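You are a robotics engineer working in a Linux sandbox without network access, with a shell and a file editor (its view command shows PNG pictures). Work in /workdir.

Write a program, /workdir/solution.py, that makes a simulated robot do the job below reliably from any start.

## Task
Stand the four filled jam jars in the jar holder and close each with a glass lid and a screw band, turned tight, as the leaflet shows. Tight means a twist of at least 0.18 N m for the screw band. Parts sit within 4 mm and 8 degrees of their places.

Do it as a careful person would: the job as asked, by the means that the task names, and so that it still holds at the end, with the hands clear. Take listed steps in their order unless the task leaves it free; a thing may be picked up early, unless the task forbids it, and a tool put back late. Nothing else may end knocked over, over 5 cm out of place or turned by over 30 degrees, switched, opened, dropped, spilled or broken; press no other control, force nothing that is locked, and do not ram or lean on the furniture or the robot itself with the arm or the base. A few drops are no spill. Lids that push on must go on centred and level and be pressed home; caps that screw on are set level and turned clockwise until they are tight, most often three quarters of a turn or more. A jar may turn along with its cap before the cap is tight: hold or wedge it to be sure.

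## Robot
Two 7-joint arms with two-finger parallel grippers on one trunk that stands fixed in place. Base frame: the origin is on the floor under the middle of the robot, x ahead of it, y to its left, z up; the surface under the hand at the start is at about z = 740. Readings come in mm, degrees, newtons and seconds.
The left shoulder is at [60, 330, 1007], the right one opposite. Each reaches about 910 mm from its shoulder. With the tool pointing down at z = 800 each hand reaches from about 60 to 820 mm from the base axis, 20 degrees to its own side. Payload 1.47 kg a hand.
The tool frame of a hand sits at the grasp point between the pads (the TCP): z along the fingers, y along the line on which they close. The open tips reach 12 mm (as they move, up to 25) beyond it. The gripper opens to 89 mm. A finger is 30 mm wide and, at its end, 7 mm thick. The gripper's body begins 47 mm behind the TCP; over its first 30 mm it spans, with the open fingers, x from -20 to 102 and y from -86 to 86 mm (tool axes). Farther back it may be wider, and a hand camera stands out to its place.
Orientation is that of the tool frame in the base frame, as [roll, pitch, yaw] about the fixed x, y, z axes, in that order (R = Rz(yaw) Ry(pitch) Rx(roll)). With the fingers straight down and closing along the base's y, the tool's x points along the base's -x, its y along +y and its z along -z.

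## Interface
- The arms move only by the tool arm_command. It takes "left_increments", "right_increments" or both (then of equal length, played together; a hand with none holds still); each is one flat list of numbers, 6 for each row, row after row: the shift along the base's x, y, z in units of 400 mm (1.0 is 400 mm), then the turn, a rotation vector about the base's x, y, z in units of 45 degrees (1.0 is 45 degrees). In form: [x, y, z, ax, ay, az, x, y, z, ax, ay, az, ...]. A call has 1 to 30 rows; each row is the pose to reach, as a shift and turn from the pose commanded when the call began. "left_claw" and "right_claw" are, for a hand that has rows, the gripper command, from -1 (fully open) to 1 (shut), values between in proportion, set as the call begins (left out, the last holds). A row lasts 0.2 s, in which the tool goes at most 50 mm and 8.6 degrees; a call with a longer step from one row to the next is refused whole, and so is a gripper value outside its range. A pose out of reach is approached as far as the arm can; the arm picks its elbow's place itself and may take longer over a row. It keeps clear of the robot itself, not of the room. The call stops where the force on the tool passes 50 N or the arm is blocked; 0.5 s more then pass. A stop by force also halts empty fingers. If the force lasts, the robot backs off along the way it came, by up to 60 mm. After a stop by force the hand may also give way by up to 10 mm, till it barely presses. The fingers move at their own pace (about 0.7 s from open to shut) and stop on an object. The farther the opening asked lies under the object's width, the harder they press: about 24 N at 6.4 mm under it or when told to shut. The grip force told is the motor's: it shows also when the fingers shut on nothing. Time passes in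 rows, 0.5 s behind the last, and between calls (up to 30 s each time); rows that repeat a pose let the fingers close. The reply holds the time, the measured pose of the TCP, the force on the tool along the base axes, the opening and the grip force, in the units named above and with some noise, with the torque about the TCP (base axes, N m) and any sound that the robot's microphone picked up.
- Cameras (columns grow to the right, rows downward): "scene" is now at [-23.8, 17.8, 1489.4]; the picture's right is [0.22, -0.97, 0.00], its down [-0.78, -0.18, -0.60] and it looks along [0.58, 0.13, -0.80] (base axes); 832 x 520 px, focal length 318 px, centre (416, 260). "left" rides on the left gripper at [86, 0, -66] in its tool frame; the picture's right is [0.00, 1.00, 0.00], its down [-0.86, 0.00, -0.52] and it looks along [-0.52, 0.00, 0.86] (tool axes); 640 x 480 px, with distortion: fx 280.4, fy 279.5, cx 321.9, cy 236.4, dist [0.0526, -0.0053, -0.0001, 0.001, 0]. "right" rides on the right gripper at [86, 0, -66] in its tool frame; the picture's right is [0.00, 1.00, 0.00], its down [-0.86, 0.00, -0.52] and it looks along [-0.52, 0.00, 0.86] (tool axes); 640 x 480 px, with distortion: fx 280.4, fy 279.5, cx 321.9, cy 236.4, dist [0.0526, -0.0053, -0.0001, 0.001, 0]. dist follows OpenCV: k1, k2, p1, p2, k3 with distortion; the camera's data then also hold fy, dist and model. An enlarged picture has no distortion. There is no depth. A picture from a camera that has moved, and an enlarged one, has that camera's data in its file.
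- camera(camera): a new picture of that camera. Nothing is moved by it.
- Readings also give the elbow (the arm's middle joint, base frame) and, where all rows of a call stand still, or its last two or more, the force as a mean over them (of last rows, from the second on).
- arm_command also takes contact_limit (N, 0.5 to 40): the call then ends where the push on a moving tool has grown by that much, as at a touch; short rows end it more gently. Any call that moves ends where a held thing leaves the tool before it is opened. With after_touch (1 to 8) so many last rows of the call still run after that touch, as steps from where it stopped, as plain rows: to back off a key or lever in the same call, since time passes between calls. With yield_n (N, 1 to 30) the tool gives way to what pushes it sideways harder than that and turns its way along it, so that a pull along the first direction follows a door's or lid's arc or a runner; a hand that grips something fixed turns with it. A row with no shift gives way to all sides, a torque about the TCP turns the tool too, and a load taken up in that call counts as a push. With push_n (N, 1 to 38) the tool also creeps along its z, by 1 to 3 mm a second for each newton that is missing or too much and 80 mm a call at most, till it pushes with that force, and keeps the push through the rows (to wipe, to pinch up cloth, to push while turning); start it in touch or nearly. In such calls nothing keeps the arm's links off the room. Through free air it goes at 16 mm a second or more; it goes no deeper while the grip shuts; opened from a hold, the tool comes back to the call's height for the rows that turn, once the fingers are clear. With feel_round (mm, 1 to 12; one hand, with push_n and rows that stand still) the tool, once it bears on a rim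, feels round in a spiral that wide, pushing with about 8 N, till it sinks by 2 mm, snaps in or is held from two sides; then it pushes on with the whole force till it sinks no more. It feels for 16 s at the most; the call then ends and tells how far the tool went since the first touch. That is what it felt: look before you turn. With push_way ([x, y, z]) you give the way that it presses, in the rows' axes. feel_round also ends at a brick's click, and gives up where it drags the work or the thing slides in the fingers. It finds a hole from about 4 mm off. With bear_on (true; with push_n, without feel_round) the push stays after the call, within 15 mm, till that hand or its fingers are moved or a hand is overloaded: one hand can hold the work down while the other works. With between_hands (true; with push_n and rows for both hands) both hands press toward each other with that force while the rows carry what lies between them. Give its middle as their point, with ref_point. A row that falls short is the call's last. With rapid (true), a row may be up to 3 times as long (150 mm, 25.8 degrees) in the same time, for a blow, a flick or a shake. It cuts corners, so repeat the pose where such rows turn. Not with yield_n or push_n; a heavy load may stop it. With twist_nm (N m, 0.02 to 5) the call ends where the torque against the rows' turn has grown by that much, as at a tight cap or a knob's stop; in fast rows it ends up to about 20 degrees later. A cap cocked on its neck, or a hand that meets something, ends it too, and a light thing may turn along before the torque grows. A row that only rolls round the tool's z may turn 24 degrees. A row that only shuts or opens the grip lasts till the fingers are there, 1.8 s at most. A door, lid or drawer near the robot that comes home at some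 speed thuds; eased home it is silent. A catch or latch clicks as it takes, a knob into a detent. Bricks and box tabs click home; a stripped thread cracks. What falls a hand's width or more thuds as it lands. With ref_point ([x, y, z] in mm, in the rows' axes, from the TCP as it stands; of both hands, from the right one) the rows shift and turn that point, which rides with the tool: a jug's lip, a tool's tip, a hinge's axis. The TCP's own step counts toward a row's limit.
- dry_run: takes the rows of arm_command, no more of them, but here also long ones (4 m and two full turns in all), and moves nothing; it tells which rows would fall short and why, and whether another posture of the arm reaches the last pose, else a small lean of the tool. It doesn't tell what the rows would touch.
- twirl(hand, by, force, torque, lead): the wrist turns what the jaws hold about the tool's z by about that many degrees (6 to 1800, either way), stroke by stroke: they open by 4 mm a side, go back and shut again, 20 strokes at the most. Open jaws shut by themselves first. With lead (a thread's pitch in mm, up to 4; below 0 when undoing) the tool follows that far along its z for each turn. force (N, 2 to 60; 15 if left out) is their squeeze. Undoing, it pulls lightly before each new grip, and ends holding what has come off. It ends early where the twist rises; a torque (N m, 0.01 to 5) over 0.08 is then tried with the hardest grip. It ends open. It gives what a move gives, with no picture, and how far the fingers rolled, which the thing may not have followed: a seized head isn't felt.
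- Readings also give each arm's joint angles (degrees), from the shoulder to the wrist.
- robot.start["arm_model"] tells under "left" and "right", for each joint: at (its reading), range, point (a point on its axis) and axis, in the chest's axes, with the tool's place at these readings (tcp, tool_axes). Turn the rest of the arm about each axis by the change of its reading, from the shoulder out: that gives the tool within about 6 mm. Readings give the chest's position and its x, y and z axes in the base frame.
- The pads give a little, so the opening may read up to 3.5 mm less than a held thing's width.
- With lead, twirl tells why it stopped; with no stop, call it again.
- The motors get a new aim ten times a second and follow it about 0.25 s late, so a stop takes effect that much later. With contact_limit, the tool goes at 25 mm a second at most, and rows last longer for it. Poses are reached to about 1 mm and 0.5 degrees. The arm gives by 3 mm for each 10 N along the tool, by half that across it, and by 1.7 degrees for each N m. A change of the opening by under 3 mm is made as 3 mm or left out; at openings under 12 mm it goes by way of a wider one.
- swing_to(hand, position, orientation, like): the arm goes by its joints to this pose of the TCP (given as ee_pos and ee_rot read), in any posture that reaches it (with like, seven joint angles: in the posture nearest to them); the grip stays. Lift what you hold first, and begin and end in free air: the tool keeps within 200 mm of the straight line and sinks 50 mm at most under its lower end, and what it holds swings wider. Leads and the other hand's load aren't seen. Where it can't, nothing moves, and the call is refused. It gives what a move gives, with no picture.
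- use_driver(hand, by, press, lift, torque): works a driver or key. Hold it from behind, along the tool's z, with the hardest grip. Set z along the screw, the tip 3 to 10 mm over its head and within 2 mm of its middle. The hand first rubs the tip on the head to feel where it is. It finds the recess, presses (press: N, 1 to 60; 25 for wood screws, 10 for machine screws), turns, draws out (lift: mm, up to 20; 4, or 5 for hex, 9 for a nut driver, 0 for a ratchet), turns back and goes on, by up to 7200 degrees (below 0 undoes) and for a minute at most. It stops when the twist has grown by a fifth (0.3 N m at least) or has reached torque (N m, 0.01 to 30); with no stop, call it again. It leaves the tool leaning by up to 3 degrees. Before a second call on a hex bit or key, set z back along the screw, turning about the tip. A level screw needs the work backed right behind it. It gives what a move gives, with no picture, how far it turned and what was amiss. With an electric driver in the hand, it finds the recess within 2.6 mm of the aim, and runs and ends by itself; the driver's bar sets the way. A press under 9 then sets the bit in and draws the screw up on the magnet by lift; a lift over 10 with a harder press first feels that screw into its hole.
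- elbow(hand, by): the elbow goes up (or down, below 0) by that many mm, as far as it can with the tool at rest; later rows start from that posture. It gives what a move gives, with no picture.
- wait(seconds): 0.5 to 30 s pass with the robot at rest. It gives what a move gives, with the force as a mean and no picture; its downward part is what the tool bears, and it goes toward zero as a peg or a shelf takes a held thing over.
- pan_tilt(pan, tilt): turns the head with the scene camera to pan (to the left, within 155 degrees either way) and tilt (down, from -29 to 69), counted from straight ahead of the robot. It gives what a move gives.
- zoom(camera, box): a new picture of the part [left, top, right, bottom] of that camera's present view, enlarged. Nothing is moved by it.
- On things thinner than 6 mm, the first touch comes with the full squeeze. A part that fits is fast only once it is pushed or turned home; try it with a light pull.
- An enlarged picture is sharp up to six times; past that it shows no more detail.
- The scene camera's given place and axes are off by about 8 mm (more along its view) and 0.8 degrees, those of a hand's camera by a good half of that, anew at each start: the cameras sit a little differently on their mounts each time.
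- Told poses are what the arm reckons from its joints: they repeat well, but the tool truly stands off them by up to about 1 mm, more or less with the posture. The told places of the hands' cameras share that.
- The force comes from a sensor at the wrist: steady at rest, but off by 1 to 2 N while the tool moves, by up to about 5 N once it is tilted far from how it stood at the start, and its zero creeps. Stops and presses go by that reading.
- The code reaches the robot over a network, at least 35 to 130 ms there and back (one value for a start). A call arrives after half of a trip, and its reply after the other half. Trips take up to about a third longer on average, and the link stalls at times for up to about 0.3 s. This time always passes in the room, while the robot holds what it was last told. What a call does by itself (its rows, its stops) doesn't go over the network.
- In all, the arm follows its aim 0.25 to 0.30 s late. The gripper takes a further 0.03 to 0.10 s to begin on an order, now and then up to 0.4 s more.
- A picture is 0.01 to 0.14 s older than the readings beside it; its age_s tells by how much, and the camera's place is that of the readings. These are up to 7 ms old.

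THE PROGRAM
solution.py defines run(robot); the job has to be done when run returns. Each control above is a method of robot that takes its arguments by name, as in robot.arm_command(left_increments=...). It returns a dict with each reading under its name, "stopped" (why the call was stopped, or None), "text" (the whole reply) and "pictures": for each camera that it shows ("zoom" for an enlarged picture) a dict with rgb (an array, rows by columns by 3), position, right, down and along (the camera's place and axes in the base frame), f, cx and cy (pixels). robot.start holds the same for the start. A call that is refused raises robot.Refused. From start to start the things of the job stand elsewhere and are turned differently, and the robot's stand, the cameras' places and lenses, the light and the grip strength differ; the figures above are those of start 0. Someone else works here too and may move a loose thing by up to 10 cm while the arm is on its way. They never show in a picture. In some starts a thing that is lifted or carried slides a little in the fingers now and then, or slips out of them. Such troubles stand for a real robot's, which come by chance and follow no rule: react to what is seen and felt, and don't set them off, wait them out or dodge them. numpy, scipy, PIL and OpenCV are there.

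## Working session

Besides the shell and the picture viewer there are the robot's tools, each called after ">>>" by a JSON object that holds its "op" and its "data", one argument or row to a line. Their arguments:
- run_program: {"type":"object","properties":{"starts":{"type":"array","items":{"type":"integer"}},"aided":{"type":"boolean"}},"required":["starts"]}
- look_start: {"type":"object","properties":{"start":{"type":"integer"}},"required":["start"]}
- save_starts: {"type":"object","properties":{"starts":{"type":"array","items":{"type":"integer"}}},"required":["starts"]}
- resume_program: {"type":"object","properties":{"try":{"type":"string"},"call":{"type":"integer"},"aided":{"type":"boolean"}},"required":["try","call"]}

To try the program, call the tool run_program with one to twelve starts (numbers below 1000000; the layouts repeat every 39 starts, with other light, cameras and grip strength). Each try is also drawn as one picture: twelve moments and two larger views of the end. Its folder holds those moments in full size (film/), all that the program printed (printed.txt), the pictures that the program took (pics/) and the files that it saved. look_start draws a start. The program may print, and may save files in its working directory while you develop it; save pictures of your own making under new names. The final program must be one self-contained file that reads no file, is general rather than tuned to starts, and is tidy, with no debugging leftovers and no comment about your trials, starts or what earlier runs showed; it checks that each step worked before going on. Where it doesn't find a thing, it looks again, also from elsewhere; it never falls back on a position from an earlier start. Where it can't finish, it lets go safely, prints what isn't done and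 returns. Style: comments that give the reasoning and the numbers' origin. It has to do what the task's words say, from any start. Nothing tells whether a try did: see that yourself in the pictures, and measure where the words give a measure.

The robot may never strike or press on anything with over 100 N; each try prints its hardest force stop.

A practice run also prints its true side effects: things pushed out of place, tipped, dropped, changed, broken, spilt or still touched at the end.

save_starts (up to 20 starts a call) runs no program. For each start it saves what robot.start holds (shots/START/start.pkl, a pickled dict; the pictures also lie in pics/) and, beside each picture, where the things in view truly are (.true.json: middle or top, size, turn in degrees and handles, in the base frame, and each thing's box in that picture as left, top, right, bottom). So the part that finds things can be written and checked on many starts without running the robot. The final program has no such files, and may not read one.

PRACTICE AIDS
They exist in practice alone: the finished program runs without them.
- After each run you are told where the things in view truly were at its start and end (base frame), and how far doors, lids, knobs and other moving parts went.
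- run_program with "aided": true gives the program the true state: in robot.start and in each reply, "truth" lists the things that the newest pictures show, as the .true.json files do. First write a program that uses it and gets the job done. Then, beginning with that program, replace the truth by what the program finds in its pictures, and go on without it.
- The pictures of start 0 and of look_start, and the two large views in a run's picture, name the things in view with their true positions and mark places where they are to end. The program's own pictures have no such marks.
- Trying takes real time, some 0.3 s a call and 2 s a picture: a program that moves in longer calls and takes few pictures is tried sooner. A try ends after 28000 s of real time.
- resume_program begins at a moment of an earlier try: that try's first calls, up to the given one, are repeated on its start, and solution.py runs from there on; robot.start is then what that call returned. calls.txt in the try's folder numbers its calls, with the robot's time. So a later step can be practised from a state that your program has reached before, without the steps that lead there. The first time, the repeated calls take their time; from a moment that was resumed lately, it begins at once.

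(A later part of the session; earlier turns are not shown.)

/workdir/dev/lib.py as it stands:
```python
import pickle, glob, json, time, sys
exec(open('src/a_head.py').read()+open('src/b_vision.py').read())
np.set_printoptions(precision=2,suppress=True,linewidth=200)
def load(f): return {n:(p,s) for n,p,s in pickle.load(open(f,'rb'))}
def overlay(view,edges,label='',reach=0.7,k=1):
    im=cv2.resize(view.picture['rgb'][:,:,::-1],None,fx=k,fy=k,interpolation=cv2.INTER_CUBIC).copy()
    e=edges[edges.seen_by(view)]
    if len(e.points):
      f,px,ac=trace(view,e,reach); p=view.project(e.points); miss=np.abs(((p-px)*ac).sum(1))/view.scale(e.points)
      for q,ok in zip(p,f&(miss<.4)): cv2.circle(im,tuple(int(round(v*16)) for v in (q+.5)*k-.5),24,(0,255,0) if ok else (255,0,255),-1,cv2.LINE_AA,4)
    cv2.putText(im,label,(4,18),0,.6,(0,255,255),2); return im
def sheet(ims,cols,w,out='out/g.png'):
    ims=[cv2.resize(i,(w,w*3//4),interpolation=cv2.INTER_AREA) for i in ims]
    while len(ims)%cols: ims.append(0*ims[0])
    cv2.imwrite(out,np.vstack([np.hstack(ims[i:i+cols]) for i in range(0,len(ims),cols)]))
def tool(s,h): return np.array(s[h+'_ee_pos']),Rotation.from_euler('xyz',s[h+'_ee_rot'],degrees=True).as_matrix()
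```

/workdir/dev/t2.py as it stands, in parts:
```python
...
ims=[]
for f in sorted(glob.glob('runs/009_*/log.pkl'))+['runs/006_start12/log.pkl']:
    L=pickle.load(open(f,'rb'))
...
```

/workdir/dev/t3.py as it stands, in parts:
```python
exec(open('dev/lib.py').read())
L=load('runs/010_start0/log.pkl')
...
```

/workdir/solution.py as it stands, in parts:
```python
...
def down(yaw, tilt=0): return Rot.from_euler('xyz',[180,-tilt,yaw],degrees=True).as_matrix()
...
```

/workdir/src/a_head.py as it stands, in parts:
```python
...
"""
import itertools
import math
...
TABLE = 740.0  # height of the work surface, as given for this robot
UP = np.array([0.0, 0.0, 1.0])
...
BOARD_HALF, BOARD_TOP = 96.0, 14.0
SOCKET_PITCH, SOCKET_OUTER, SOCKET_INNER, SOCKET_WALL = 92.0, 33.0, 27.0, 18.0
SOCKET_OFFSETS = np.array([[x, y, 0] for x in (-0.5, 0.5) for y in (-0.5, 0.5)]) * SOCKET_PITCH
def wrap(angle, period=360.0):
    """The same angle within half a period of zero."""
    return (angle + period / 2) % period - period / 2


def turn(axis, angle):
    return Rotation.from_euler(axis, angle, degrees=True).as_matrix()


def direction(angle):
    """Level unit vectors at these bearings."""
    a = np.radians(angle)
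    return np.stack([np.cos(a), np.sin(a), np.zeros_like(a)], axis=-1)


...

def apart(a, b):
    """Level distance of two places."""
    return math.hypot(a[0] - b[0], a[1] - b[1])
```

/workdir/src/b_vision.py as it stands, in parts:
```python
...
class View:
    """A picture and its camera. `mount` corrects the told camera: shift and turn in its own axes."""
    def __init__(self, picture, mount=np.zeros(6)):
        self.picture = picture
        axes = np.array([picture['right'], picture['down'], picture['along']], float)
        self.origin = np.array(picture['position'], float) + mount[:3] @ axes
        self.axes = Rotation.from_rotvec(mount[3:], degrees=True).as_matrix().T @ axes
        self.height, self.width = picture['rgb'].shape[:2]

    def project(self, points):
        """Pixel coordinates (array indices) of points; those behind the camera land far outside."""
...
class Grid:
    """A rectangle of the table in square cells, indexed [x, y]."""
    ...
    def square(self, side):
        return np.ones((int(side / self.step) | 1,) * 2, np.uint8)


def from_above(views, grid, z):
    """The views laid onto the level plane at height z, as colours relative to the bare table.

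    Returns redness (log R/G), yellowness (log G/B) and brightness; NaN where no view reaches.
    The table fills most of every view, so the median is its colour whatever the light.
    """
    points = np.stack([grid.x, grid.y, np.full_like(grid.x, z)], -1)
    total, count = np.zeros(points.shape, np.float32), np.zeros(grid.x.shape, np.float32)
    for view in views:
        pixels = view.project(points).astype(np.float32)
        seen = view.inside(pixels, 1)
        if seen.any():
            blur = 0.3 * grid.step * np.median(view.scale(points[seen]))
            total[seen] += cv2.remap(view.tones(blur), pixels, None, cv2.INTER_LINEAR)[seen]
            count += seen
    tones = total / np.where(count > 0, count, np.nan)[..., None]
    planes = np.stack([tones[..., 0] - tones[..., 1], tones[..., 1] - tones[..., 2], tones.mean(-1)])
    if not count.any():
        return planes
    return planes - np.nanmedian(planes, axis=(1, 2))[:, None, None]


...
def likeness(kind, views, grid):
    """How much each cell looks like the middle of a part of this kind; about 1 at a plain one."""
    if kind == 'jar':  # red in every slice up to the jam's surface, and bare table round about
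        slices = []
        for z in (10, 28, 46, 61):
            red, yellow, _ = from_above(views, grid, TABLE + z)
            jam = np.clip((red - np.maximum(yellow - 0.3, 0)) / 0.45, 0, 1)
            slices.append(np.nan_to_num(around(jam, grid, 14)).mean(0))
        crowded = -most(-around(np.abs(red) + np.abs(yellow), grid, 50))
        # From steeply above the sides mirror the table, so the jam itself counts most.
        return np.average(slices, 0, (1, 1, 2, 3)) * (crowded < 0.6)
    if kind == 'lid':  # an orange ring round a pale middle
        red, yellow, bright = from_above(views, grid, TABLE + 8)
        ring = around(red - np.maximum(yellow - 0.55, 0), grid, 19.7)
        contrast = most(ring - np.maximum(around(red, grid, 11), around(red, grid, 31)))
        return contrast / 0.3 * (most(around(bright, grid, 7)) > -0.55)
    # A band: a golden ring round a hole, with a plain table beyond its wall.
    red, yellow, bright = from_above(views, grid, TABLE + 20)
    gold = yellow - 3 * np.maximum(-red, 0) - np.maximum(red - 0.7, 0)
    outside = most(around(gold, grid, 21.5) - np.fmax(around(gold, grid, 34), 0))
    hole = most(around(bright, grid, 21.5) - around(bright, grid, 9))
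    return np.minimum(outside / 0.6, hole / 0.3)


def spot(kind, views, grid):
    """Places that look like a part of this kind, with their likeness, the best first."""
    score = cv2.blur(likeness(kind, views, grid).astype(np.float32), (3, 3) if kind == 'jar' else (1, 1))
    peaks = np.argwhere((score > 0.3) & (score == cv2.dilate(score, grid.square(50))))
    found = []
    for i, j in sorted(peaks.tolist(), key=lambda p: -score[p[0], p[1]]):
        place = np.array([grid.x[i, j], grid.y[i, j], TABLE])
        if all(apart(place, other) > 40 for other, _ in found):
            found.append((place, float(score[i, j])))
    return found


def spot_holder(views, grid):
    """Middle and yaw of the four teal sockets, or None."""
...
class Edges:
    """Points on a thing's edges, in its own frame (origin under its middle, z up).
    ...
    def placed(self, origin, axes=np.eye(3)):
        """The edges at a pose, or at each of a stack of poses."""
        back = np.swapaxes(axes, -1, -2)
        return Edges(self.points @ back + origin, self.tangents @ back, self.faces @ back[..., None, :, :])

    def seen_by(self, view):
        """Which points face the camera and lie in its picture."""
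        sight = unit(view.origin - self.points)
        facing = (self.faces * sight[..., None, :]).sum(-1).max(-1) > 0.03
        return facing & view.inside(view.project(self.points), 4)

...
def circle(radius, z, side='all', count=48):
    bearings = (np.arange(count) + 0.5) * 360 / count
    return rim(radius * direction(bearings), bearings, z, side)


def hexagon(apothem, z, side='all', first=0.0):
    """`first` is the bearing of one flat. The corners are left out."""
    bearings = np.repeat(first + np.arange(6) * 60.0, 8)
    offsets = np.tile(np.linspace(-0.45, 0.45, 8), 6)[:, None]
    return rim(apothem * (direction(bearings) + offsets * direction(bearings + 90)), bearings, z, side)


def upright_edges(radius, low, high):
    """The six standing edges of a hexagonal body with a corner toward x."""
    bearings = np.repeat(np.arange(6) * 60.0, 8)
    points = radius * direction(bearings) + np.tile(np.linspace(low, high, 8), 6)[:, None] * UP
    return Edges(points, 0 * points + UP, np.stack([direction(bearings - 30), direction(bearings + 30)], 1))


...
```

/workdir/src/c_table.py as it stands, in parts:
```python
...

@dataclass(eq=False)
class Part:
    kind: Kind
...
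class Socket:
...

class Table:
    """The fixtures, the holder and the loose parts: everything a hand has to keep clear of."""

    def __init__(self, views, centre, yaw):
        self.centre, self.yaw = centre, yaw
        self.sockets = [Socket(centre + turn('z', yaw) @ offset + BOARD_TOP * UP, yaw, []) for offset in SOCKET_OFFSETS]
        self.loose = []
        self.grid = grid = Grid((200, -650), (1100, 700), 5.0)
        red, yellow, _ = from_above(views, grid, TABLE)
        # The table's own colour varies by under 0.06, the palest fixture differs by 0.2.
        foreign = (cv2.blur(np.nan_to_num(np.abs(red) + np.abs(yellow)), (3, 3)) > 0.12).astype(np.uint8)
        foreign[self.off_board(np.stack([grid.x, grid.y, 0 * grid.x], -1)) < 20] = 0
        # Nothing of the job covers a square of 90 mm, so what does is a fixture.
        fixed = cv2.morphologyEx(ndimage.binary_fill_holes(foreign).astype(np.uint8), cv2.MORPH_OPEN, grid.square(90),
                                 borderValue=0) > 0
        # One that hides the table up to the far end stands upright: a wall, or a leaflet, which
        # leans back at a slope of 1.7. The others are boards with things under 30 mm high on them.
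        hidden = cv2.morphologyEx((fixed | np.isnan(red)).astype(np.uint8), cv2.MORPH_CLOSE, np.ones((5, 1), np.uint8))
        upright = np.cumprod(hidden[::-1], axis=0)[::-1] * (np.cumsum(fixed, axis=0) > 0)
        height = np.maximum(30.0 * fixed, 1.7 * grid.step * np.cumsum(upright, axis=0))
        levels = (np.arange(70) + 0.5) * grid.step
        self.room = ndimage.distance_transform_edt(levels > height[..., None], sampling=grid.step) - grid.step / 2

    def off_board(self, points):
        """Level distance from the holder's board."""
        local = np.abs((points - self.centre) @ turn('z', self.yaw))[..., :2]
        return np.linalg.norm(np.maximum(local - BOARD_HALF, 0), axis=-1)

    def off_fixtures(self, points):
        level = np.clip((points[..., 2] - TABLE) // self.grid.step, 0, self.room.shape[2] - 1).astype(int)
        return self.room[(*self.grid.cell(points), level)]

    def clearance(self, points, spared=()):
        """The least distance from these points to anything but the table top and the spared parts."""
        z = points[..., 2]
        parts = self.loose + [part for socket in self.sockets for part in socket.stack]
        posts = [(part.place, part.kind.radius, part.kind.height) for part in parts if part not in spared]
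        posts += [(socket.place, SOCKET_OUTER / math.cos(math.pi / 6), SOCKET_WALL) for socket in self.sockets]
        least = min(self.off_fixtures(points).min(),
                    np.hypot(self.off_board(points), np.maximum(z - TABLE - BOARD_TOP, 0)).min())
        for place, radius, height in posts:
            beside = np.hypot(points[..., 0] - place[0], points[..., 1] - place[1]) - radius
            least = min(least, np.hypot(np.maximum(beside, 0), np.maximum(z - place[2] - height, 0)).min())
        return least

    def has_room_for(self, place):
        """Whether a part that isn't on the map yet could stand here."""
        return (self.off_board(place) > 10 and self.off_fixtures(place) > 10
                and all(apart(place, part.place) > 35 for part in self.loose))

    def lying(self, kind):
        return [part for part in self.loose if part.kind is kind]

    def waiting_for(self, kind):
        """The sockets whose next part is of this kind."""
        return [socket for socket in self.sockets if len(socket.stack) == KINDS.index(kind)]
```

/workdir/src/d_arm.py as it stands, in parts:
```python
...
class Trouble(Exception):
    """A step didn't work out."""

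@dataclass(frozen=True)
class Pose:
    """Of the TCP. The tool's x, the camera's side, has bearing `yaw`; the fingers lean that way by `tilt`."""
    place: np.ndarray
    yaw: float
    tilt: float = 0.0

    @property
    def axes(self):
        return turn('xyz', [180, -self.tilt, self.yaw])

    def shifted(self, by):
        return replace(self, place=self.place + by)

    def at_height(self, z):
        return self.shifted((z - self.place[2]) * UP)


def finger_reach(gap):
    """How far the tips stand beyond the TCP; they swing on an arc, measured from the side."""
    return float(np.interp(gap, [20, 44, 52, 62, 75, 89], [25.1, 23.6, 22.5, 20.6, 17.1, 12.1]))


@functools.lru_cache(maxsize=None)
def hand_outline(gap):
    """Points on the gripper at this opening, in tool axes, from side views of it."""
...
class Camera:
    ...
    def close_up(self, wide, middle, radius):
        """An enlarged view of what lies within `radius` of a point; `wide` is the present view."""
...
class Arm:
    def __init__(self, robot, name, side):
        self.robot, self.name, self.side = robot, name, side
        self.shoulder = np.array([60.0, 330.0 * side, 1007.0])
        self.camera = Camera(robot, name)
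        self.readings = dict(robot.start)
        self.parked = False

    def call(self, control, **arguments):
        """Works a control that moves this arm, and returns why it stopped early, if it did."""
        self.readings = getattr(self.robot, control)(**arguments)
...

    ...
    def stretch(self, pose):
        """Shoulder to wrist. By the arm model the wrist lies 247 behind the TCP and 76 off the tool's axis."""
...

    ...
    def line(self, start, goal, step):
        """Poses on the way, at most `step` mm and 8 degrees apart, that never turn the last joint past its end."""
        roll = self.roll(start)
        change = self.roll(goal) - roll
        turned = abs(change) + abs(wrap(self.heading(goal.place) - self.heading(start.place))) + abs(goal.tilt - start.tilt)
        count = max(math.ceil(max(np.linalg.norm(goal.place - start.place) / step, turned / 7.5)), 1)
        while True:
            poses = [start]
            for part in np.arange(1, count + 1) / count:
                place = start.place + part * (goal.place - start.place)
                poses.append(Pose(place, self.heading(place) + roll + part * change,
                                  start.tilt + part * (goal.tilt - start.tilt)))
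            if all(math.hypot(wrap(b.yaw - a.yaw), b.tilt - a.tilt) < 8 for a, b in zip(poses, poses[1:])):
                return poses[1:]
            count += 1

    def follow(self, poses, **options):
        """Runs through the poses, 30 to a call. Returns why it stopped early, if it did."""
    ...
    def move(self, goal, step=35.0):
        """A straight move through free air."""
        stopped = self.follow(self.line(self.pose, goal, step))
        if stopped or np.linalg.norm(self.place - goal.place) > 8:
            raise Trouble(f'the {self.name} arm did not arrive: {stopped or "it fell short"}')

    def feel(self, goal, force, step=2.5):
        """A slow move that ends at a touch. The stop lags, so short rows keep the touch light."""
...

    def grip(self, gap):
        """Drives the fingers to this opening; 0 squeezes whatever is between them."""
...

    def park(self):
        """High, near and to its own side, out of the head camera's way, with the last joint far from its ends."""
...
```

```bash
cd /workdir; python - <<'EOF'
s=open('src/a_head.py').read()
s=s.replace('import itertools','import functools\nimport itertools')
open('src/a_head.py','w').write(s)

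s=open('src/b_vision.py').read()
s=s.replace('''def hexagon(apothem, z, side='all', first=0.0):
    """`first` is the bearing of one flat. The corners are left out."""
    bearings = np.repeat(first + np.arange(6) * 60.0, 8)''','''def hexagon(apothem, z, side='all'):
    """With a corner toward x. The corners themselves are left out."""
    bearings = np.repeat(30 + np.arange(6) * 60.0, 8)''')
a=s.index('@dataclass(frozen=True)\nclass Kind')
s=s[:a]+'''@dataclass(frozen=True, eq=False)
class Kind:
    """What is known of one kind of part, from side views of it."""
    name: str
    width: float  # between the pads
    radius: float
    height: float
    edges: Edges
    six_sided: bool = False
    seat: float = 0.0  # of its foot above the foot of the part that it goes on
    hold: float = 0.0  # height of the point that belongs between the pads
    tips: float = 0.0  # height down to which the fingertips go


# A socket's wall: its outline against the board, and its floor's far edge.
SOCKET = Kind('socket', 2 * SOCKET_OUTER, 38.0, SOCKET_WALL,
              hexagon(SOCKET_OUTER, 0, 'near') + hexagon(SOCKET_OUTER, SOCKET_WALL, 'far') + hexagon(SOCKET_INNER, 0, 'far'),
              six_sided=True)
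# The jar is a hexagonal body up to 52 with a round glass neck. The tips stay above the socket's wall.
JAR = Kind('jar', 52.0, 30.0, 74.0,
           circle(20.8, 74, 'far') + circle(17.8, 74) + hexagon(26, 52, 'near') + hexagon(26, 2.5, 'near')
           + upright_edges(30, 6, 49), six_sided=True, seat=0.0, hold=42.0, tips=26.0)
# The lid is a glass plug 6 high, a rubber ring on it and a glass disc on top. The tips stay above the jar's thread.
LID = Kind('lid', 44.0, 22.0, 15.5,
           circle(22, 6, 'near') + circle(22, 8.2) + circle(17.5, 7) + circle(22, 13.3, 'far'),
           seat=68.0, hold=10.5, tips=3.5)
# The band is a thin tube with a flange round the hole in its top. Before it is turned it rests on the thread.
BAND = Kind('band', 51.5, 26.0, 20.5, circle(18, 20) + circle(25.3, 19.7) + circle(25.7, 0, 'near'),
            seat=-1.0, hold=13.0, tips=4.0)
KINDS = (JAR, LID, BAND)

HOLDER_EDGES = functools.reduce(Edges.__add__, (SOCKET.edges.placed(offset + BOARD_TOP * UP, turn('z', 30))
                                                for offset in SOCKET_OFFSETS))
'''
s=s.replace("if kind == 'jar':","if kind is JAR:").replace("if kind == 'lid':","if kind is LID:").replace("if kind == 'jar' else","if kind is JAR else").replace("(score > 0.3)","(score > 0.55)")
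open('src/b_vision.py','w').write(s)

s=open('src/c_table.py').read()
a=s.index('@dataclass(eq=False)\nclass Socket'); b=s.index('class Table')
s=s[:a]+s[b:]
s=s.replace("self.sockets = [Socket(centre + turn('z', yaw) @ offset + BOARD_TOP * UP, yaw, []) for offset in SOCKET_OFFSETS]",
"# Each stack begins with its socket and grows by a jar, a lid and a band.\n        self.stacks = [[Part(SOCKET, centre + turn('z', yaw) @ offset + BOARD_TOP * UP, yaw + 30)]\n                       for offset in SOCKET_OFFSETS]")
a=s.index("        parts = self.loose + "); b=s.index("        return least")
s=s[:a]+'''        least = min(self.off_fixtures(points).min(),
                    np.hypot(self.off_board(points), np.maximum(z - TABLE - BOARD_TOP, 0)).min())
        for part in itertools.chain(self.loose, *self.stacks):
            if part not in spared:
                beside = np.hypot(points[..., 0] - part.place[0], points[..., 1] - part.place[1]) - part.kind.radius
                above = z - part.place[2] - part.kind.height
                least = min(least, np.hypot(np.maximum(beside, 0), np.maximum(above, 0)).min())
'''+s[b:]
a=s.index('        """The sockets whose next')
s=s[:a]+'''        """The stacks whose next part is of this kind."""
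        return [stack for stack in self.stacks if len(stack) == 1 + KINDS.index(kind)]
'''
open('src/c_table.py','w').write(s)

s=open('src/d_arm.py').read()
a=s.index("        turned = abs(change)"); b=s.index("        while True:")
s=s[:a]+"        count = max(math.ceil(np.linalg.norm(goal.place - start.place) / step), 1)\n"+s[b:]
s=s.replace("b.tilt - a.tilt) < 8 for","b.tilt - a.tilt) < 7.5 for").replace("and 8 degrees apart","and 7.5 degrees apart")
s=s.replace('''        stopped = self.follow(self.line(self.pose, goal, step))
        if stopped or np.linalg.norm(self.place - goal.place) > 8:
            raise Trouble(f'the {self.name} arm did not arrive: {stopped or "it fell short"}')
''','''        for _ in range(2):  # an arm that was pressing on something springs back and needs a second go
            stopped = self.follow(self.line(self.pose, goal, step))
            if stopped:
                raise Trouble(f'the {self.name} arm was {stopped}')
            if np.linalg.norm(self.place - goal.place) < 4:
                return
        raise Trouble(f'the {self.name} arm fell short')
''')
s=s.replace("        self.parked = False\n\n    def call","        self.parked = False\n        self.load = None\n\n    def call")
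s=s.replace('''def finger_reach''','''@dataclass(frozen=True)
class Load:
    """A part in the hand: its foot in tool axes, and the tilt of the tool at which it stands upright."""
    kind: Kind
    offset: np.ndarray
    tilt: float

    def pose_over(self, place, yaw):
        """The tool's pose when the part stands at this place."""
        pose = Pose(place, yaw, self.tilt)
        return pose.shifted(-pose.axes @ self.offset)


def ideal_load(kind, tilt):
    """How to hold a part: the pads' lower corner at kind.tips, and kind.hold well inside that corner."""
    rise, lean = kind.hold - kind.tips, math.radians(tilt)
    from_side = min(15.0, rise / 2 / max(math.sin(lean), 1e-6))  # the pads are 30 wide
    from_end = (rise - from_side * math.sin(lean)) / math.cos(lean)
    held_at = np.array([from_side - 15, 0, finger_reach(kind.width) - from_end])
    return Load(kind, held_at - Pose(0 * UP, 0, tilt).axes.T @ (kind.hold * UP), tilt)


def finger_reach''')
open('src/d_arm.py','w').write(s)
EOF
cat > src/e_job.py <<'EOF'


# ---------------------------------------------------------------------------------------------
# The job
# ---------------------------------------------------------------------------------------------

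TRAVEL = TABLE + 160  # TCP height at which a held jar passes 15 mm and more over a closed one
SLACK = 12.0  # the fingers open this much wider than a part
ASIDE = 55.0  # held back by this much, a part doesn't hide the place where it is to go
TILTS = (0, 15, 30, 40, 50)  # leaning the fingers outward adds up to 150 mm of reach
FOUND = 0.5  # least share of its edges by which a part counts as seen
TWIST = 0.3  # N m; well over the 0.18 asked for


class Job:
    def __init__(self, robot):
        self.robot = robot
        self.arms = (Arm(robot, 'left', 1), Arm(robot, 'right', -1))
        self.head = Camera(robot, 'scene')
        self.table = None
        self.tight = []

    # --- Moving about ---

    def stow(self, arm):
        if not arm.parked:
            if arm.place[2] < TRAVEL - 5:
                arm.move(arm.pose.at_height(TRAVEL))
            if abs(arm.pose.tilt) > 5:  # stretched out and leaning: draw in before the joints swing
                arm.move(Pose(arm.shoulder + 450 * direction(arm.heading(arm.place)), arm.heading(arm.place)))
            arm.park()

    def travel(self, arm, goal):
        """Up, across and down, with the other arm out of the way; a small correction goes straight."""
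        for other in self.arms:
            if other is not arm:
                self.stow(other)
        if apart(arm.place, goal.place) > 15 or abs(wrap(arm.pose.yaw - goal.yaw)) > 15:
            for z in (TRAVEL, TRAVEL + 50, TRAVEL + 100):
                start, end = (pose.at_height(max(z, pose.place[2])) for pose in (arm.pose, goal))
                if all(self.table.off_fixtures(pose.place + hand_outline(89) @ pose.axes.T).min() > 10
                       for pose in arm.line(start, end, 20)):
                    break
            for pose in (start, end):
                if np.linalg.norm(pose.place - arm.place) > 5 or abs(wrap(arm.pose.yaw - pose.yaw)) > 5:
                    arm.move(pose)
            if end.place[2] - goal.place[2] < 1:
                return
        arm.move(goal)

    def best_pose(self, arm, load, part, spared, most_roll=150):
        """The cost and the pose of the best way to hold a part that stands as `part` does."""
        heading = arm.heading(part.place)
        yaws = part.yaw + np.arange(0, 360, 60) if load.kind.six_sided else heading + np.arange(-135, 136, 15)
        outline = hand_outline(load.kind.width + SLACK)
        best = (math.inf, None)
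        for yaw in yaws:
            pose = load.pose_over(part.place, yaw)
            high = pose.at_height(TRAVEL)
            poses = (pose, high, high.shifted(-ASIDE * direction(yaw))) if part.place[2] > TABLE + 5 else (pose, high)
            if all(map(arm.reaches, poses)) and abs(arm.roll(pose)) < (most_roll if abs(load.tilt) < 20 else 65):
                room = self.table.clearance(pose.place + outline @ pose.axes.T, spared)
                # Room counts most; then a wrist that needn't lean, turn far or be stretched to the end.
                cost = (300 / np.clip(room, 0.1, 25) + abs(load.tilt) + abs(arm.roll(pose) - arm.roll(arm.pose)) / 50
                        + max(max(map(arm.stretch, poses)) - 632, 0))
                if room > 2 and cost < best[0]:
                    best = (cost, pose)
        return best

    # --- Looking ---

    def overview(self, pan=0):
        """Four enlarged head pictures that cover all the table within reach."""
        for arm in self.arms:
            self.stow(arm)
        self.robot.pan_tilt(pan=pan, tilt=52)
        wide = self.head.view()
        return [self.head.close_up(wide, np.array([x, y, TABLE]), 212) for x in (430, 760) for y in (-260, 290)]

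    def prepare(self):
        """Finds the holder, calibrates the three cameras on it and maps the table."""
        for pan in (0, 25, -25):
            views = self.overview(pan)
            seen = spot_holder(views, WORKSPACE)
            if seen:
                break
        else:
            raise Trouble('the jar holder is not to be seen')
        self.table = Table(views, *seen)
        centre, yaw = seen
        for arm in reversed(self.arms):
            centre, yaw = self.calibrate(arm, centre)

        # The head camera is off by 8 mm and 0.8 degrees. Most of that is a mere shift at the table.
        edges = HOLDER_EDGES.placed(centre, turn('z', yaw))
        view = min(views, key=lambda view: np.linalg.norm(view.project(centre) / [view.width, view.height] - 0.5))
        shift = np.r_[view.axes @ (centre - seen[0]), 0, 0, 0]
        whole = [view for view in views if edges.seen_by(view).sum() > 60]
        self.head.mount, _ = fit_edges(lambda mount: [(View(view.picture, mount), edges) for view in whole],
                                       shift, np.array([15, 15, 15, 1, 1, 1]), (5, 3, 2, 1.5))
        views = [View(view.picture, self.head.mount) for view in views]
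        self.table = Table(views, centre, yaw)
        for kind in reversed(KINDS):
            self.collect(kind, views, WORKSPACE)

    def calibrate(self, arm, centre):
        """Fits the hand camera's mount and the holder's pose to three views with the wrist rolled between them."""
        heading = arm.heading(centre)
        station = Pose(centre - max(apart(centre, arm.shoulder) - 630, 0) * direction(heading), heading).at_height(TRAVEL)
        pictures = []
        for roll, sideways in ((-100, 50), (0, -50), (100, 50)):
            bearing = heading + roll * arm.side
            self.travel(arm, Pose(station.place + sideways * direction(bearing + 90), bearing))
            wide = arm.camera.view()
            if not pictures:
                seen = spot_holder([wide], Grid(centre - 180, centre + 180, 2.5))
                if not seen:
                    raise Trouble(f'the {arm.name} hand does not see the jar holder')
                centre, yaw = seen
            pictures.append(arm.camera.close_up(wide, centre + BOARD_TOP * UP, 105).picture)

        def setup(numbers):
            edges = HOLDER_EDGES.placed(np.r_[numbers[:2], TABLE], turn('z', numbers[2]))
            return [(View(picture, numbers[3:]), edges) for picture in pictures]

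        # The mount is off by about 5 mm and 0.5 degrees.
        numbers, share = fit_edges(setup, np.r_[centre[:2], yaw, np.zeros(6)],
                                   np.array([20, 20, 5, 5, 5, 5, 0.5, 0.5, 0.5]), (10, 6, 4, 2.5, 1.5, 0.8))
        if share < FOUND:
            raise Trouble(f'the {arm.name} hand camera could not be calibrated')
        arm.camera.mount = numbers[3:]
        return np.r_[numbers[:2], TABLE], numbers[2]

    def collect(self, kind, views, grid):
        """Puts on the map what the views show of this kind, up to the number still missing."""
        needed = sum(len(stack) <= 1 + KINDS.index(kind) for stack in self.table.stacks)
        for place, _ in spot(kind, views, grid):
            if len(self.table.lying(kind)) < needed and self.table.off_fixtures(place) > 0:
                view = min(views, key=lambda view: np.abs(view.project(place) / [view.width, view.height] - 0.5).max())
                # A jar's red patch stretches along the line of sight, so it may stand well off its middle.
                search = (30, 30, 0, 0, 0, 30) if kind is JAR else (6, 6, 0, 0, 0, 0)
                place, axes, share = locate(view, kind.edges, place, np.eye(3), search, (5, 5, 0.1, 0.1, 0.1, 10))
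                if share > 0.8 * FOUND and self.table.has_room_for(place):
                    self.table.loose.append(Part(kind, np.r_[place[:2], TABLE], bearing_of(axes)))

    def scan(self, arm, kind, place):
        """Looks for parts with a hand camera, from high above this place or as near to it as the arm gets."""
        heading = arm.heading(place)
        station = arm.shoulder + np.clip(apart(place, arm.shoulder), 300, 620) * direction(heading)
        self.travel(arm, Pose(station, heading).at_height(TRAVEL + 70))
        self.collect(kind, [arm.camera.view()], Grid(place - 200, place + 200, 2.5))

    def find(self, kind):
        """Makes sure of a loose part of this kind on the map, looking from more and more places."""
        looks = [lambda: self.collect(kind, self.overview(), WORKSPACE)]
        for arm in self.arms:  # the filled holder hides some of the table from the head
            for x, y in ((700, 100), (700, 350), (400, 350), (400, 100)):
                looks.append(functools.partial(self.scan, arm, kind, np.array([x, y * arm.side, TABLE])))
        for look in looks:
            if not self.table.lying(kind):
                look()
        return bool(self.table.lying(kind))

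    def measure(self, arm, part, search=7.0, sunk=0.0):
        """Sets a part's place from a close picture. Returns its lean, or None if it isn't there.

        Its lowest `sunk` mm are hidden in what it stands in.
        """
        kind = part.kind
        view = arm.camera.close_up(arm.camera.view(), part.place + kind.height / 2 * UP, kind.radius + kind.height / 4 + 16)
        edges = kind.edges[kind.edges.points[:, 2] >= sunk]
        place, axes, share = locate(view, edges, part.place, turn('z', part.yaw),
                                    (search, search, 0, 0, 0, 12 * kind.six_sided), (5, 5, 2, 2, 2, 5))
        if share < FOUND:
            return None
        part.place, part.yaw = place, bearing_of(axes)
        return math.degrees(math.acos(min(axes[2, 2], 1.0)))

    def measure_load(self, arm):
        """Sees how the part sits in the hand. It can slide along the pads and swivel between them."""
        load, kind = arm.load, arm.load.kind
        if abs(arm.gap - kind.width) > 3.5:
            raise Trouble(f'the {kind.name} is no longer held')
        place, axes = arm.place + arm.axes @ load.offset, arm.axes @ Pose(0 * UP, 0, load.tilt).axes.T
        view = arm.camera.close_up(arm.camera.view(), place + axes[:, 2] * kind.height / 2, kind.radius + kind.height / 4 + 16)
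        for search in ((3, 0, 3, 0, 4, 0), (12, 0, 12, 0, 24, 0)):
            seen_at, seen_axes, share = locate(view, kind.edges, place, axes, search, (4, 1, 4, 0.3, 4, 0.3))
            if share > FOUND:
                up = arm.axes.T @ seen_axes[:, 2]
                arm.load = Load(kind, arm.axes.T @ (seen_at - arm.place), math.degrees(math.atan2(up[0], -up[2])))
                return
        raise Trouble(f'the {kind.name} is not seen in the hand')

    # --- Handling ---

    def reach_round(self, arm, part, load, pose):
        """Brings the open fingers down round a part. False if it wasn't where the map had it.

        Someone may move a part while the arm is on its way, so the last look is from just above it.
        """
        kind = part.kind
        lift = (kind.height - kind.tips + 10) * UP
        if abs(arm.gap - kind.width - SLACK) > 3:
            arm.grip(kind.width + SLACK)
        self.travel(arm, pose.shifted(lift))
        before = replace(part)
        if self.measure(arm, part) is None:
            if part in self.table.loose:
                self.table.loose.remove(part)
                self.scan(arm, kind, part.place)
            return False
        part.place[2] = before.place[2]
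        turned = wrap(part.yaw - before.yaw, 60) if kind.six_sided else 0.0
        if apart(before.place, part.place) > 6 or abs(turned) > 8:
            return False
        pose = load.pose_over(part.place, pose.yaw + turned)
        arm.move(pose.shifted(lift - 5 * UP))
        if arm.feel(pose, 4, step=4):
            arm.move(pose.shifted(lift))
            raise Trouble(f'the fingers met something beside a {kind.name}')
        return True

    def pick(self, arm, part, load, pose):
        if not self.reach_round(arm, part, load, pose):
            return False
        arm.grip(0)
        if abs(arm.gap - part.kind.width) > 3:  # the pads' give and a band's flutes stay within this
            arm.grip(part.kind.width + SLACK)
            raise Trouble(f'the fingers did not close on the {part.kind.name}')
        self.table.loose.remove(part)
        offset = arm.axes.T @ (part.place - arm.place)
        arm.load = replace(load, offset=offset * [1, 0, 1])  # closing centres it between the pads
        arm.move(arm.pose.at_height(TRAVEL), step=25)
        self.measure_load(arm)
        return True

    def set_down(self, arm, goal, yaw, depth):
        """Lowers the held part onto `goal`, whose last `depth` mm are a close fit, and lets go there."""
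        kind = arm.load.kind
        for _ in range(4):
            self.travel(arm, arm.load.pose_over(goal + (depth + 15) * UP, yaw))
            self.measure_load(arm)
            arm.move(arm.load.pose_over(goal + (depth + 4) * UP, yaw), step=10)
            seated = arm.load.pose_over(goal, yaw)
            for force in (5, 10, 15):  # sliding down a chamfer takes a few newtons
                stopped = arm.feel(seated.shifted(-4 * UP), force)
                short = arm.place[2] - seated.place[2]
                if short < 2 or short > depth - 0.5 or not stopped:
                    break
            if abs(arm.gap - kind.width) > 3.5:
                raise Trouble(f'the {kind.name} is no longer held')
            if short < 2:
                arm.grip(kind.width + SLACK)
                arm.load = None
                arm.move(arm.pose.shifted((kind.height - kind.tips + 15) * UP), step=15)
                return
        raise Trouble(f'the {kind.name} does not go home')

    def set_aside(self, arm, takers):
        """Stands the held part on a free spot of the table that these arms reach with upright fingers."""
        kind = arm.load.kind
        spots = [np.array([x, y, TABLE]) for x in range(340, 700, 30) for y in range(-300, 301, 30)]
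        spots = [place for place in spots
                 if all(taker.stretch(Pose(place, 0).at_height(TRAVEL)) < 620 for taker in takers)]
        for place in sorted(spots, key=lambda place: apart(place, arm.place) / 20 - min(self.table.clearance(place), 90)):
            part = Part(kind, place, arm.heading(place))
            _, pose = self.best_pose(arm, arm.load, part, ())
            if pose and self.table.clearance(place) > kind.radius + 10:
                self.set_down(arm, place, pose.yaw, 0)
                self.table.loose.append(Part(kind, place, pose.yaw))
                return
        raise Trouble(f'there is no free spot for the {kind.name}')

    def goal_on(self, stack, kind):
        return Part(kind, stack[-1].place + kind.seat * UP, stack[-1].yaw)

    def put_on(self, arm, stack, pose):
        """Sets the held part on a stack, and looks whether it sits there."""
        kind, under = arm.load.kind, stack[-1]
        self.travel(arm, pose.at_height(TRAVEL).shifted(-ASIDE * direction(pose.yaw)))
        before = replace(under)
        if self.measure(arm, under, 4, SOCKET_WALL + 2 if under.kind is JAR else 0) is None:
            raise Trouble(f'the {under.kind.name} is not seen in its place')
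        under.place[2] = before.place[2]
        yaw = pose.yaw + (wrap(under.yaw - before.yaw, 60) if kind.six_sided else 0)
        goal = self.goal_on(stack, kind)
        self.set_down(arm, goal.place, yaw, under.kind.height - kind.seat)
        part = replace(goal)
        lean = self.measure(arm, part, 4, SOCKET_WALL + 2 if kind is JAR else 0)
        if lean is None or lean > 5 or np.linalg.norm(part.place - goal.place) > 4:
            raise Trouble(f'the {kind.name} does not sit on its {under.kind.name}')
        part.place[2] = goal.place[2]
        stack.append(part)

    def tighten(self, stack):
        """Turns a band down. The socket's flats keep the jar from turning along."""
        band, load = stack[-1], ideal_load(BAND, 0)
        # The strokes go about 90 degrees either way, so the wrist begins near the middle of its range.
        cost, pose, arm = min(((cost + 10 * arm.parked, pose, arm) for arm in self.arms
                               for cost, pose in [self.best_pose(arm, load, band, stack, 50)]), key=lambda way: way[0])
        if pose is None or not self.reach_round(arm, band, load, pose):
            raise Trouble('a band cannot be taken hold of to turn it')
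        for _ in range(3):
            stopped = arm.call('twirl', hand=arm.name, by=720, force=15, torque=TWIST, lead=3.5)
            if stopped:
                break
        arm.move(arm.pose.shifted(32 * UP), step=15)
        rest = stack[-2].place[2] + BAND.seat
        band.place[2] = rest - 4.5
        if self.measure(arm, band, 4) is None or band.place[2] > rest - 2.5 or 'torque asked' not in str(stopped):
            raise Trouble('a band did not turn down tight')
        self.tight.append(stack)

    def advance(self, kind):
        """Brings one part onto a stack, or at least to where an arm that reaches the stack can take it."""
        def placing(arm, load, stack):
            return self.best_pose(arm, load, self.goal_on(stack, kind), stack)

        def takers(stack):
            return [arm for arm in self.arms if placing(arm, ideal_load(kind, 0), stack)[1]]

        # The stacks that only one arm reaches come first, while there is still a choice of parts.
        stack = min(self.table.waiting_for(kind), key=lambda stack: (len(takers(stack)), -stack[0].place[0]))
        ways = []
        for arm, tilt in itertools.product(self.arms, TILTS):
            load = ideal_load(kind, tilt)
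            onward = min(placing(arm, load, stack)[0], 100) + 8 * arm.parked
            for part in self.table.lying(kind):
                cost, pose = self.best_pose(arm, load, part, [part])
                ways.append((cost + onward, arm, part, load, pose))
        _, arm, part, load, pose = min(ways, key=lambda way: way[0])
        if pose is None:
            raise Trouble(f'no hand gets at the remaining {kind.name}s')
        if self.pick(arm, part, load, pose):
            cost, pose = placing(arm, arm.load, stack)
            if cost < 120:
                self.put_on(arm, stack, pose)
            else:
                self.set_aside(arm, takers(stack))

    def recover(self):
        """After a trouble: nothing in the hands, and the hands above everything."""
        for arm in self.arms:
            if arm.load and abs(arm.gap - arm.load.kind.width) < 3.5:
                self.set_aside(arm, [arm])
            arm.load = None
            if arm.place[2] < TRAVEL - 5:
                arm.move(arm.pose.at_height(TRAVEL), step=20)

    def repeat(self, step, pending):
        """Does a step until nothing is pending, getting over the odd trouble."""
        troubles = 0
        for _ in range(30):
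            if not pending() or troubles > 5:
                return
            try:
                step()
            except Trouble as trouble:
                print(f'Trying again: {trouble}.')
                troubles += 1
                self.recover()

    def work(self):
        self.prepare()
        for kind in KINDS:  # the leaflet's order
            self.repeat(lambda: self.advance(kind), lambda: self.table.waiting_for(kind) and self.find(kind))

        def slack():
            return [stack for stack in self.table.stacks if stack[-1].kind is BAND and stack not in self.tight]

        self.repeat(lambda: self.tighten(slack()[0]), slack)


def run(robot):
    job = Job(robot)
    try:
        job.work()
    except Trouble as trouble:
        print(f'Giving up: {trouble}.')
    for arm in job.arms:
        job.stow(arm)
    print(f'{len(job.tight)} of 4 jars are closed tight.')
EOF
python - <<'EOF'
s=open('/workdir/src/a_head.py').read()
s=s.replace('def apart(','''def bearing_of(axes):
    return math.degrees(math.atan2(axes[1, 0], axes[0, 0]))


def apart(''')
open('/workdir/src/a_head.py','w').write(s)
s=open('/workdir/src/b_vision.py').read()
s=s.replace('''def from_above(''','''WORKSPACE = Grid((200, -560), (1000, 620), 2.5)


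def from_above(''')
open('/workdir/src/b_vision.py','w').write(s)
EOF
cat > dev/debug.py <<'EOF'


# ===== development wrapper (not part of the final program) =====
import pickle as _pk, time as _tm, traceback as _tb, sys as _sys
np.set_printoptions(precision=1, suppress=True, linewidth=220)
_LOG = open('log.txt', 'w'); _FITS = []; _ST = {'truth': None, 'calls': 0, 'last': {}}
def _log(*a): print('[%d]' % _ST['calls'], *a, file=_LOG, flush=True)
class _Robot:
    def __init__(s, r): s.r = r; s.start = r.start; s.Refused = r.Refused
    def __getattr__(s, name):
        def f(**kw):
            r = getattr(s.r, name)(**kw); _ST['calls'] += 1
            if 'truth' in r: _ST['truth'] = r['truth']
            extra = {k: v for k, v in r.items() if not k.startswith(('left_', 'right_', 'chest', 'head', 'text', 'truth', 'pictures', 'stopped', 'taken')) and k != 't'}
            if name in ('arm_command', 'twirl', 'swing_to'):
                h = kw.get('hand') or ('left' if 'left_increments' in kw else 'right')
                _ST['last'] = r
                _log('   ', name[:5], h[0], np.array(r[h + '_ee_pos']), np.array(r[h + '_ee_rot']), 'F', r[h + '_ft_force'], 'gap', r[h + '_finger_gap'], 'q', np.array(r[h + '_joint angles']).astype(int), 'el', np.array(r[h + '_elbow']).astype(int), 't', r['t'],
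                     ('lim %s' % kw['contact_limit']) if 'contact_limit' in kw else '', (r['stopped'] or '')[:110], extra or '')
            elif extra: _log('   ', name, extra)
            return r
        return f
_locate = locate
_NAMES = {'filled jam jar': 'jar', 'glass jar lid': 'lid', 'screw band': 'band'}
def locate(view, edges, origin, axes, search, spread):
    t = _tm.process_time()
    p, A, sh = _locate(view, edges, origin, axes, search, spread)
    fr = _sys._getframe(1); kind = fr.f_locals['kind'].name; who = fr.f_code.co_name + '<' + fr.f_back.f_code.co_name
    tr = [x for x in (_ST['truth'] or []) if _NAMES.get(x['name']) == kind]
    tr = min(tr, key=lambda x: apart(x['centre'], p)) if tr else None
    mid = p + A[:, 2] * fr.f_locals['kind'].height / 2
    _log('FIT#%d' % len(_FITS), who, kind, 'share %.2f' % sh, 'at', p, 'moved', axes.T @ (p - origin), Rotation.from_matrix(axes.T @ A).as_euler('xyz', degrees=True), '%.1fs' % (_tm.process_time() - t),
         ('err', np.round(mid - tr['centre'], 1).tolist(), 'tilt', tr['tilt']) if tr else '')
    pic = dict(view.picture); pic['rgb'] = cv2.imencode('.png', pic['rgb'])[1]
    _FITS.append(dict(who=who, kind=kind, pic=pic, mount=view.mount, origin=origin, axes=axes, search=search, spread=spread, p=p, A=A, share=sh, truth=tr, zmin=edges.points[:, 2].min()))
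    return p, A, sh
_fit = fit_edges
def fit_edges(setup, guess, spread, reaches):
    x, sh = _fit(setup, guess, spread, reaches)
    if _sys._getframe(1).f_code.co_name in ('calibrate', 'prepare'):
        _log('CAL', np.round(guess, 2).tolist(), '->', np.round(x, 2).tolist(), 'share %.2f' % sh)
        _pk.dump(([v.picture for v, e in setup(x)], guess, x), open('cal%d.pkl' % _ST['calls'], 'wb'))
    return x, sh
def _wrap(name):
    f = getattr(Job, name)
    def g(self, *a, **k):
        _log(name.upper(), *[(x.name if isinstance(x, (Arm, Kind)) else (x.kind.name, np.round(x.place).tolist(), round(x.yaw)) if isinstance(x, Part) else ('pose', round(x.yaw), round(x.tilt, 1)) if isinstance(x, Pose) else np.round(x[0].place).tolist() if isinstance(x, list) and x and isinstance(x[0], Part) else np.round(x, 1).tolist() if isinstance(x, np.ndarray) else '') for x in a])
        try: return f(self, *a, **k)
        except Trouble as e: _log('TROUBLE in', name, e); raise
    setattr(Job, name, g)
for _n in ('pick', 'put_on', 'set_aside', 'set_down', 'tighten', 'scan', 'overview', 'recover'): _wrap(_n)
_run = run
def run(robot):
    try: _run(_Robot(robot))
    except BaseException: _log(_tb.format_exc()); raise
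    finally: _pk.dump(_FITS, open('fits.pkl', 'wb'))
EOF
sed -i 's/        self.picture = picture$/        self.picture, self.mount = picture, mount/' src/b_vision.py
cat > build.sh <<'EOF'
#!/bin/bash
cd /workdir
cat src/[a-e]_*.py > solution.py
[ "$1" = final ] || cat dev/debug.py >> solution.py
python -m py_compile solution.py && wc -l solution.py
EOF
chmod +x build.sh; ./build.sh
cat > dev/t4.py <<'EOF'
exec(open('dev/lib.py').read()+open('src/c_table.py').read()+open('src/d_arm.py').read())
ims=[]
for f in sorted(glob.glob('runs/009_*/log.pkl'))+['runs/006_start12/log.pkl']:
    L=pickle.load(open(f,'rb'))
    V=[View(p) for n,p,s in L if n=='tile']
    t=time.time(); T=Table(V,*spot_holder(V,WORKSPACE)); print(time.time()-t,T.centre,T.yaw)
    H=(T.room<0).sum(2)*5
    r,y,b=from_above(V,T.grid,TABLE)
    im=np.stack([np.nan_to_num(np.abs(r)+np.abs(y))*1.5,(H>0)*.3+H/350,0*r],-1)
    im=(np.clip(im,0,1)*255).astype(np.uint8)[::-1,::-1,::-1]
    im=cv2.resize(im,None,fx=2,fy=2,interpolation=cv2.INTER_NEAREST); cv2.putText(im,f[9:17],(4,16),0,.5,(255,255,255)); ims.append(im)
cv2.imwrite('out/g.png',np.vstack([np.hstack(ims[i:i+3]) for i in (0,3,6)]))
for k in KINDS:
    for t in (0,15,30,50): print(k.name,t,ideal_load(k,t).pose_over(np.array([0,0,740.]),0).place)
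print(len(hand_outline(60)))
EOF
python dev/t4.py
```

```text
1093 solution.py
0.7136671543121338 [557.5  97.5 740. ] 0.0
0.6197342872619629 [635.   22.5 740. ] 0.0
0.6021919250488281 [550. -65. 740.] 0.0
0.6261835098266602 [585.   82.5 740. ] 0.0
0.6429798603057861 [625.  -22.5 740. ] 0.0
0.5690450668334961 [620. -65. 740.] 0.0
0.572197437286377 [605. -20. 740.] 0.0
0.5847864151000977 [565.  35. 740.] 0.0
0.6349818706512451 [542.5 135.  740. ] 0.0
jar 0 [  0.    0.  788.5]
jar 15 [ -2.58   0.   791.62]
jar 30 [ -6.34   0.   792.99]
jar 50 [ -4.77   0.   791.95]
lid 0 [  0.    0.  767.1]
lid 15 [ -3.74   0.   770.18]
lid 30 [ -2.85   0.   771.44]
lid 50 [ -7.2    0.   770.16]
band 0 [  0.     0.   766.57]
band 15 [ -4.47   0.   769.68]
band 30 [ -3.49   0.   771.05]
band 50 [ -6.06   0.   770.  ]
2012/workdir/dev/t4.py:10: RuntimeWarning: invalid value encountered in cast
  im=(np.clip(im,0,1)*255).astype(np.uint8)[::-1,::-1,::-1]
```

View /workdir/out/g.png

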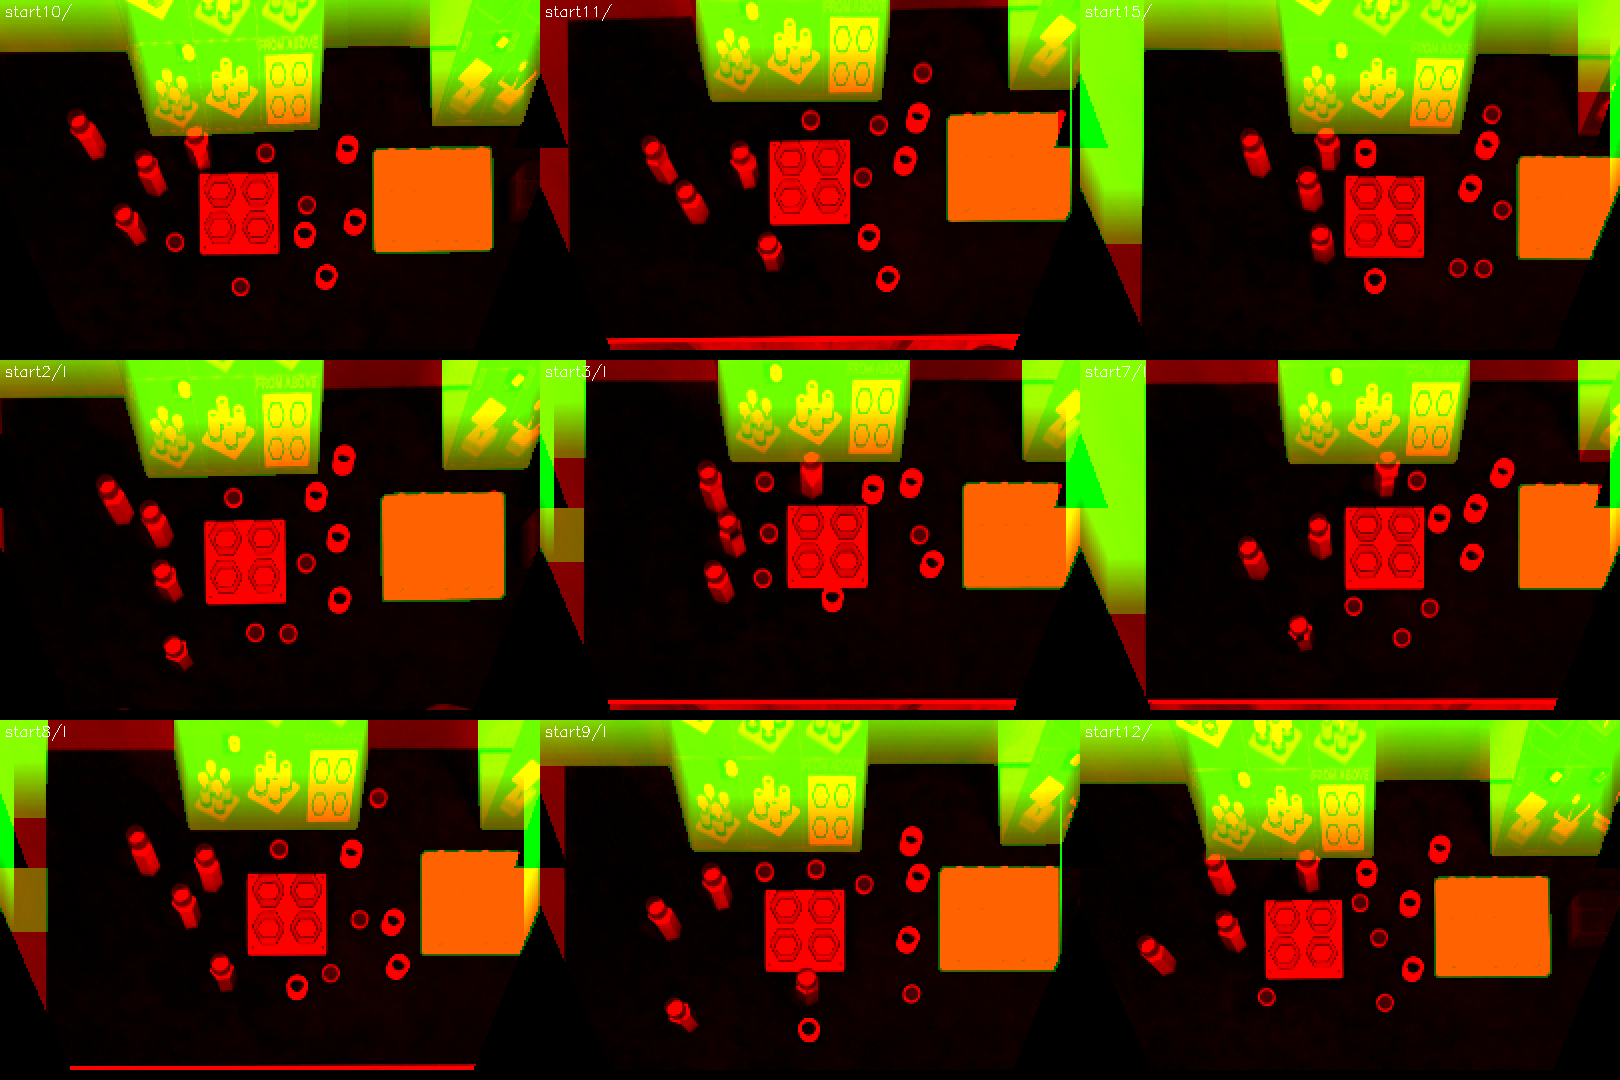

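```bash
cd /workdir; python - <<'EOF'
s=open('src/c_table.py').read()
a=s.index("        self.grid = grid"); b=s.index("        levels =")
s=s[:a]+'''        self.grid = grid = Grid((200, -750), (1200, 800), 5.0)
        red, yellow, _ = from_above(views, grid, TABLE)
        # The table's own colour varies by under 0.06, the palest fixture differs by 0.2.
        bare = cv2.blur(np.nan_to_num(np.abs(red) + np.abs(yellow), nan=1.0), (3, 3)) < 0.12
        bare |= self.off_board(np.stack([grid.x, grid.y, 0 * grid.x], -1)) < 20
        patches, _ = ndimage.label(bare)
        foreign = (patches != np.bincount(patches[bare]).argmax()).astype(np.uint8)
        # No part of the job covers a square of 90 mm, so what does is a fixture, or unseen.
        fixed = cv2.morphologyEx(foreign, cv2.MORPH_OPEN, grid.square(90), borderValue=0)
        fixed[-10:] = 1
        # One that hides the table up to the far end stands upright: a wall, or a leaflet, which
        # leans back at a slope of 1.7. The others are boards with things under 30 mm high on them.
        upright = np.cumprod(fixed[::-1], axis=0)[::-1]
        height = np.maximum(30.0 * fixed, 1.7 * grid.step * np.cumsum(upright, axis=0))
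'''+s[b:]
open('src/c_table.py','w').write(s)
EOF
./build.sh; python dev/t4.py 2>&1 | head -3
```

```text
1094 solution.py
/workdir/dev/t4.py:10: RuntimeWarning: invalid value encountered in cast
  im=(np.clip(im,0,1)*255).astype(np.uint8)[::-1,::-1,::-1]
0.8800256252288818 [557.5  97.5 740. ] 0.0
```

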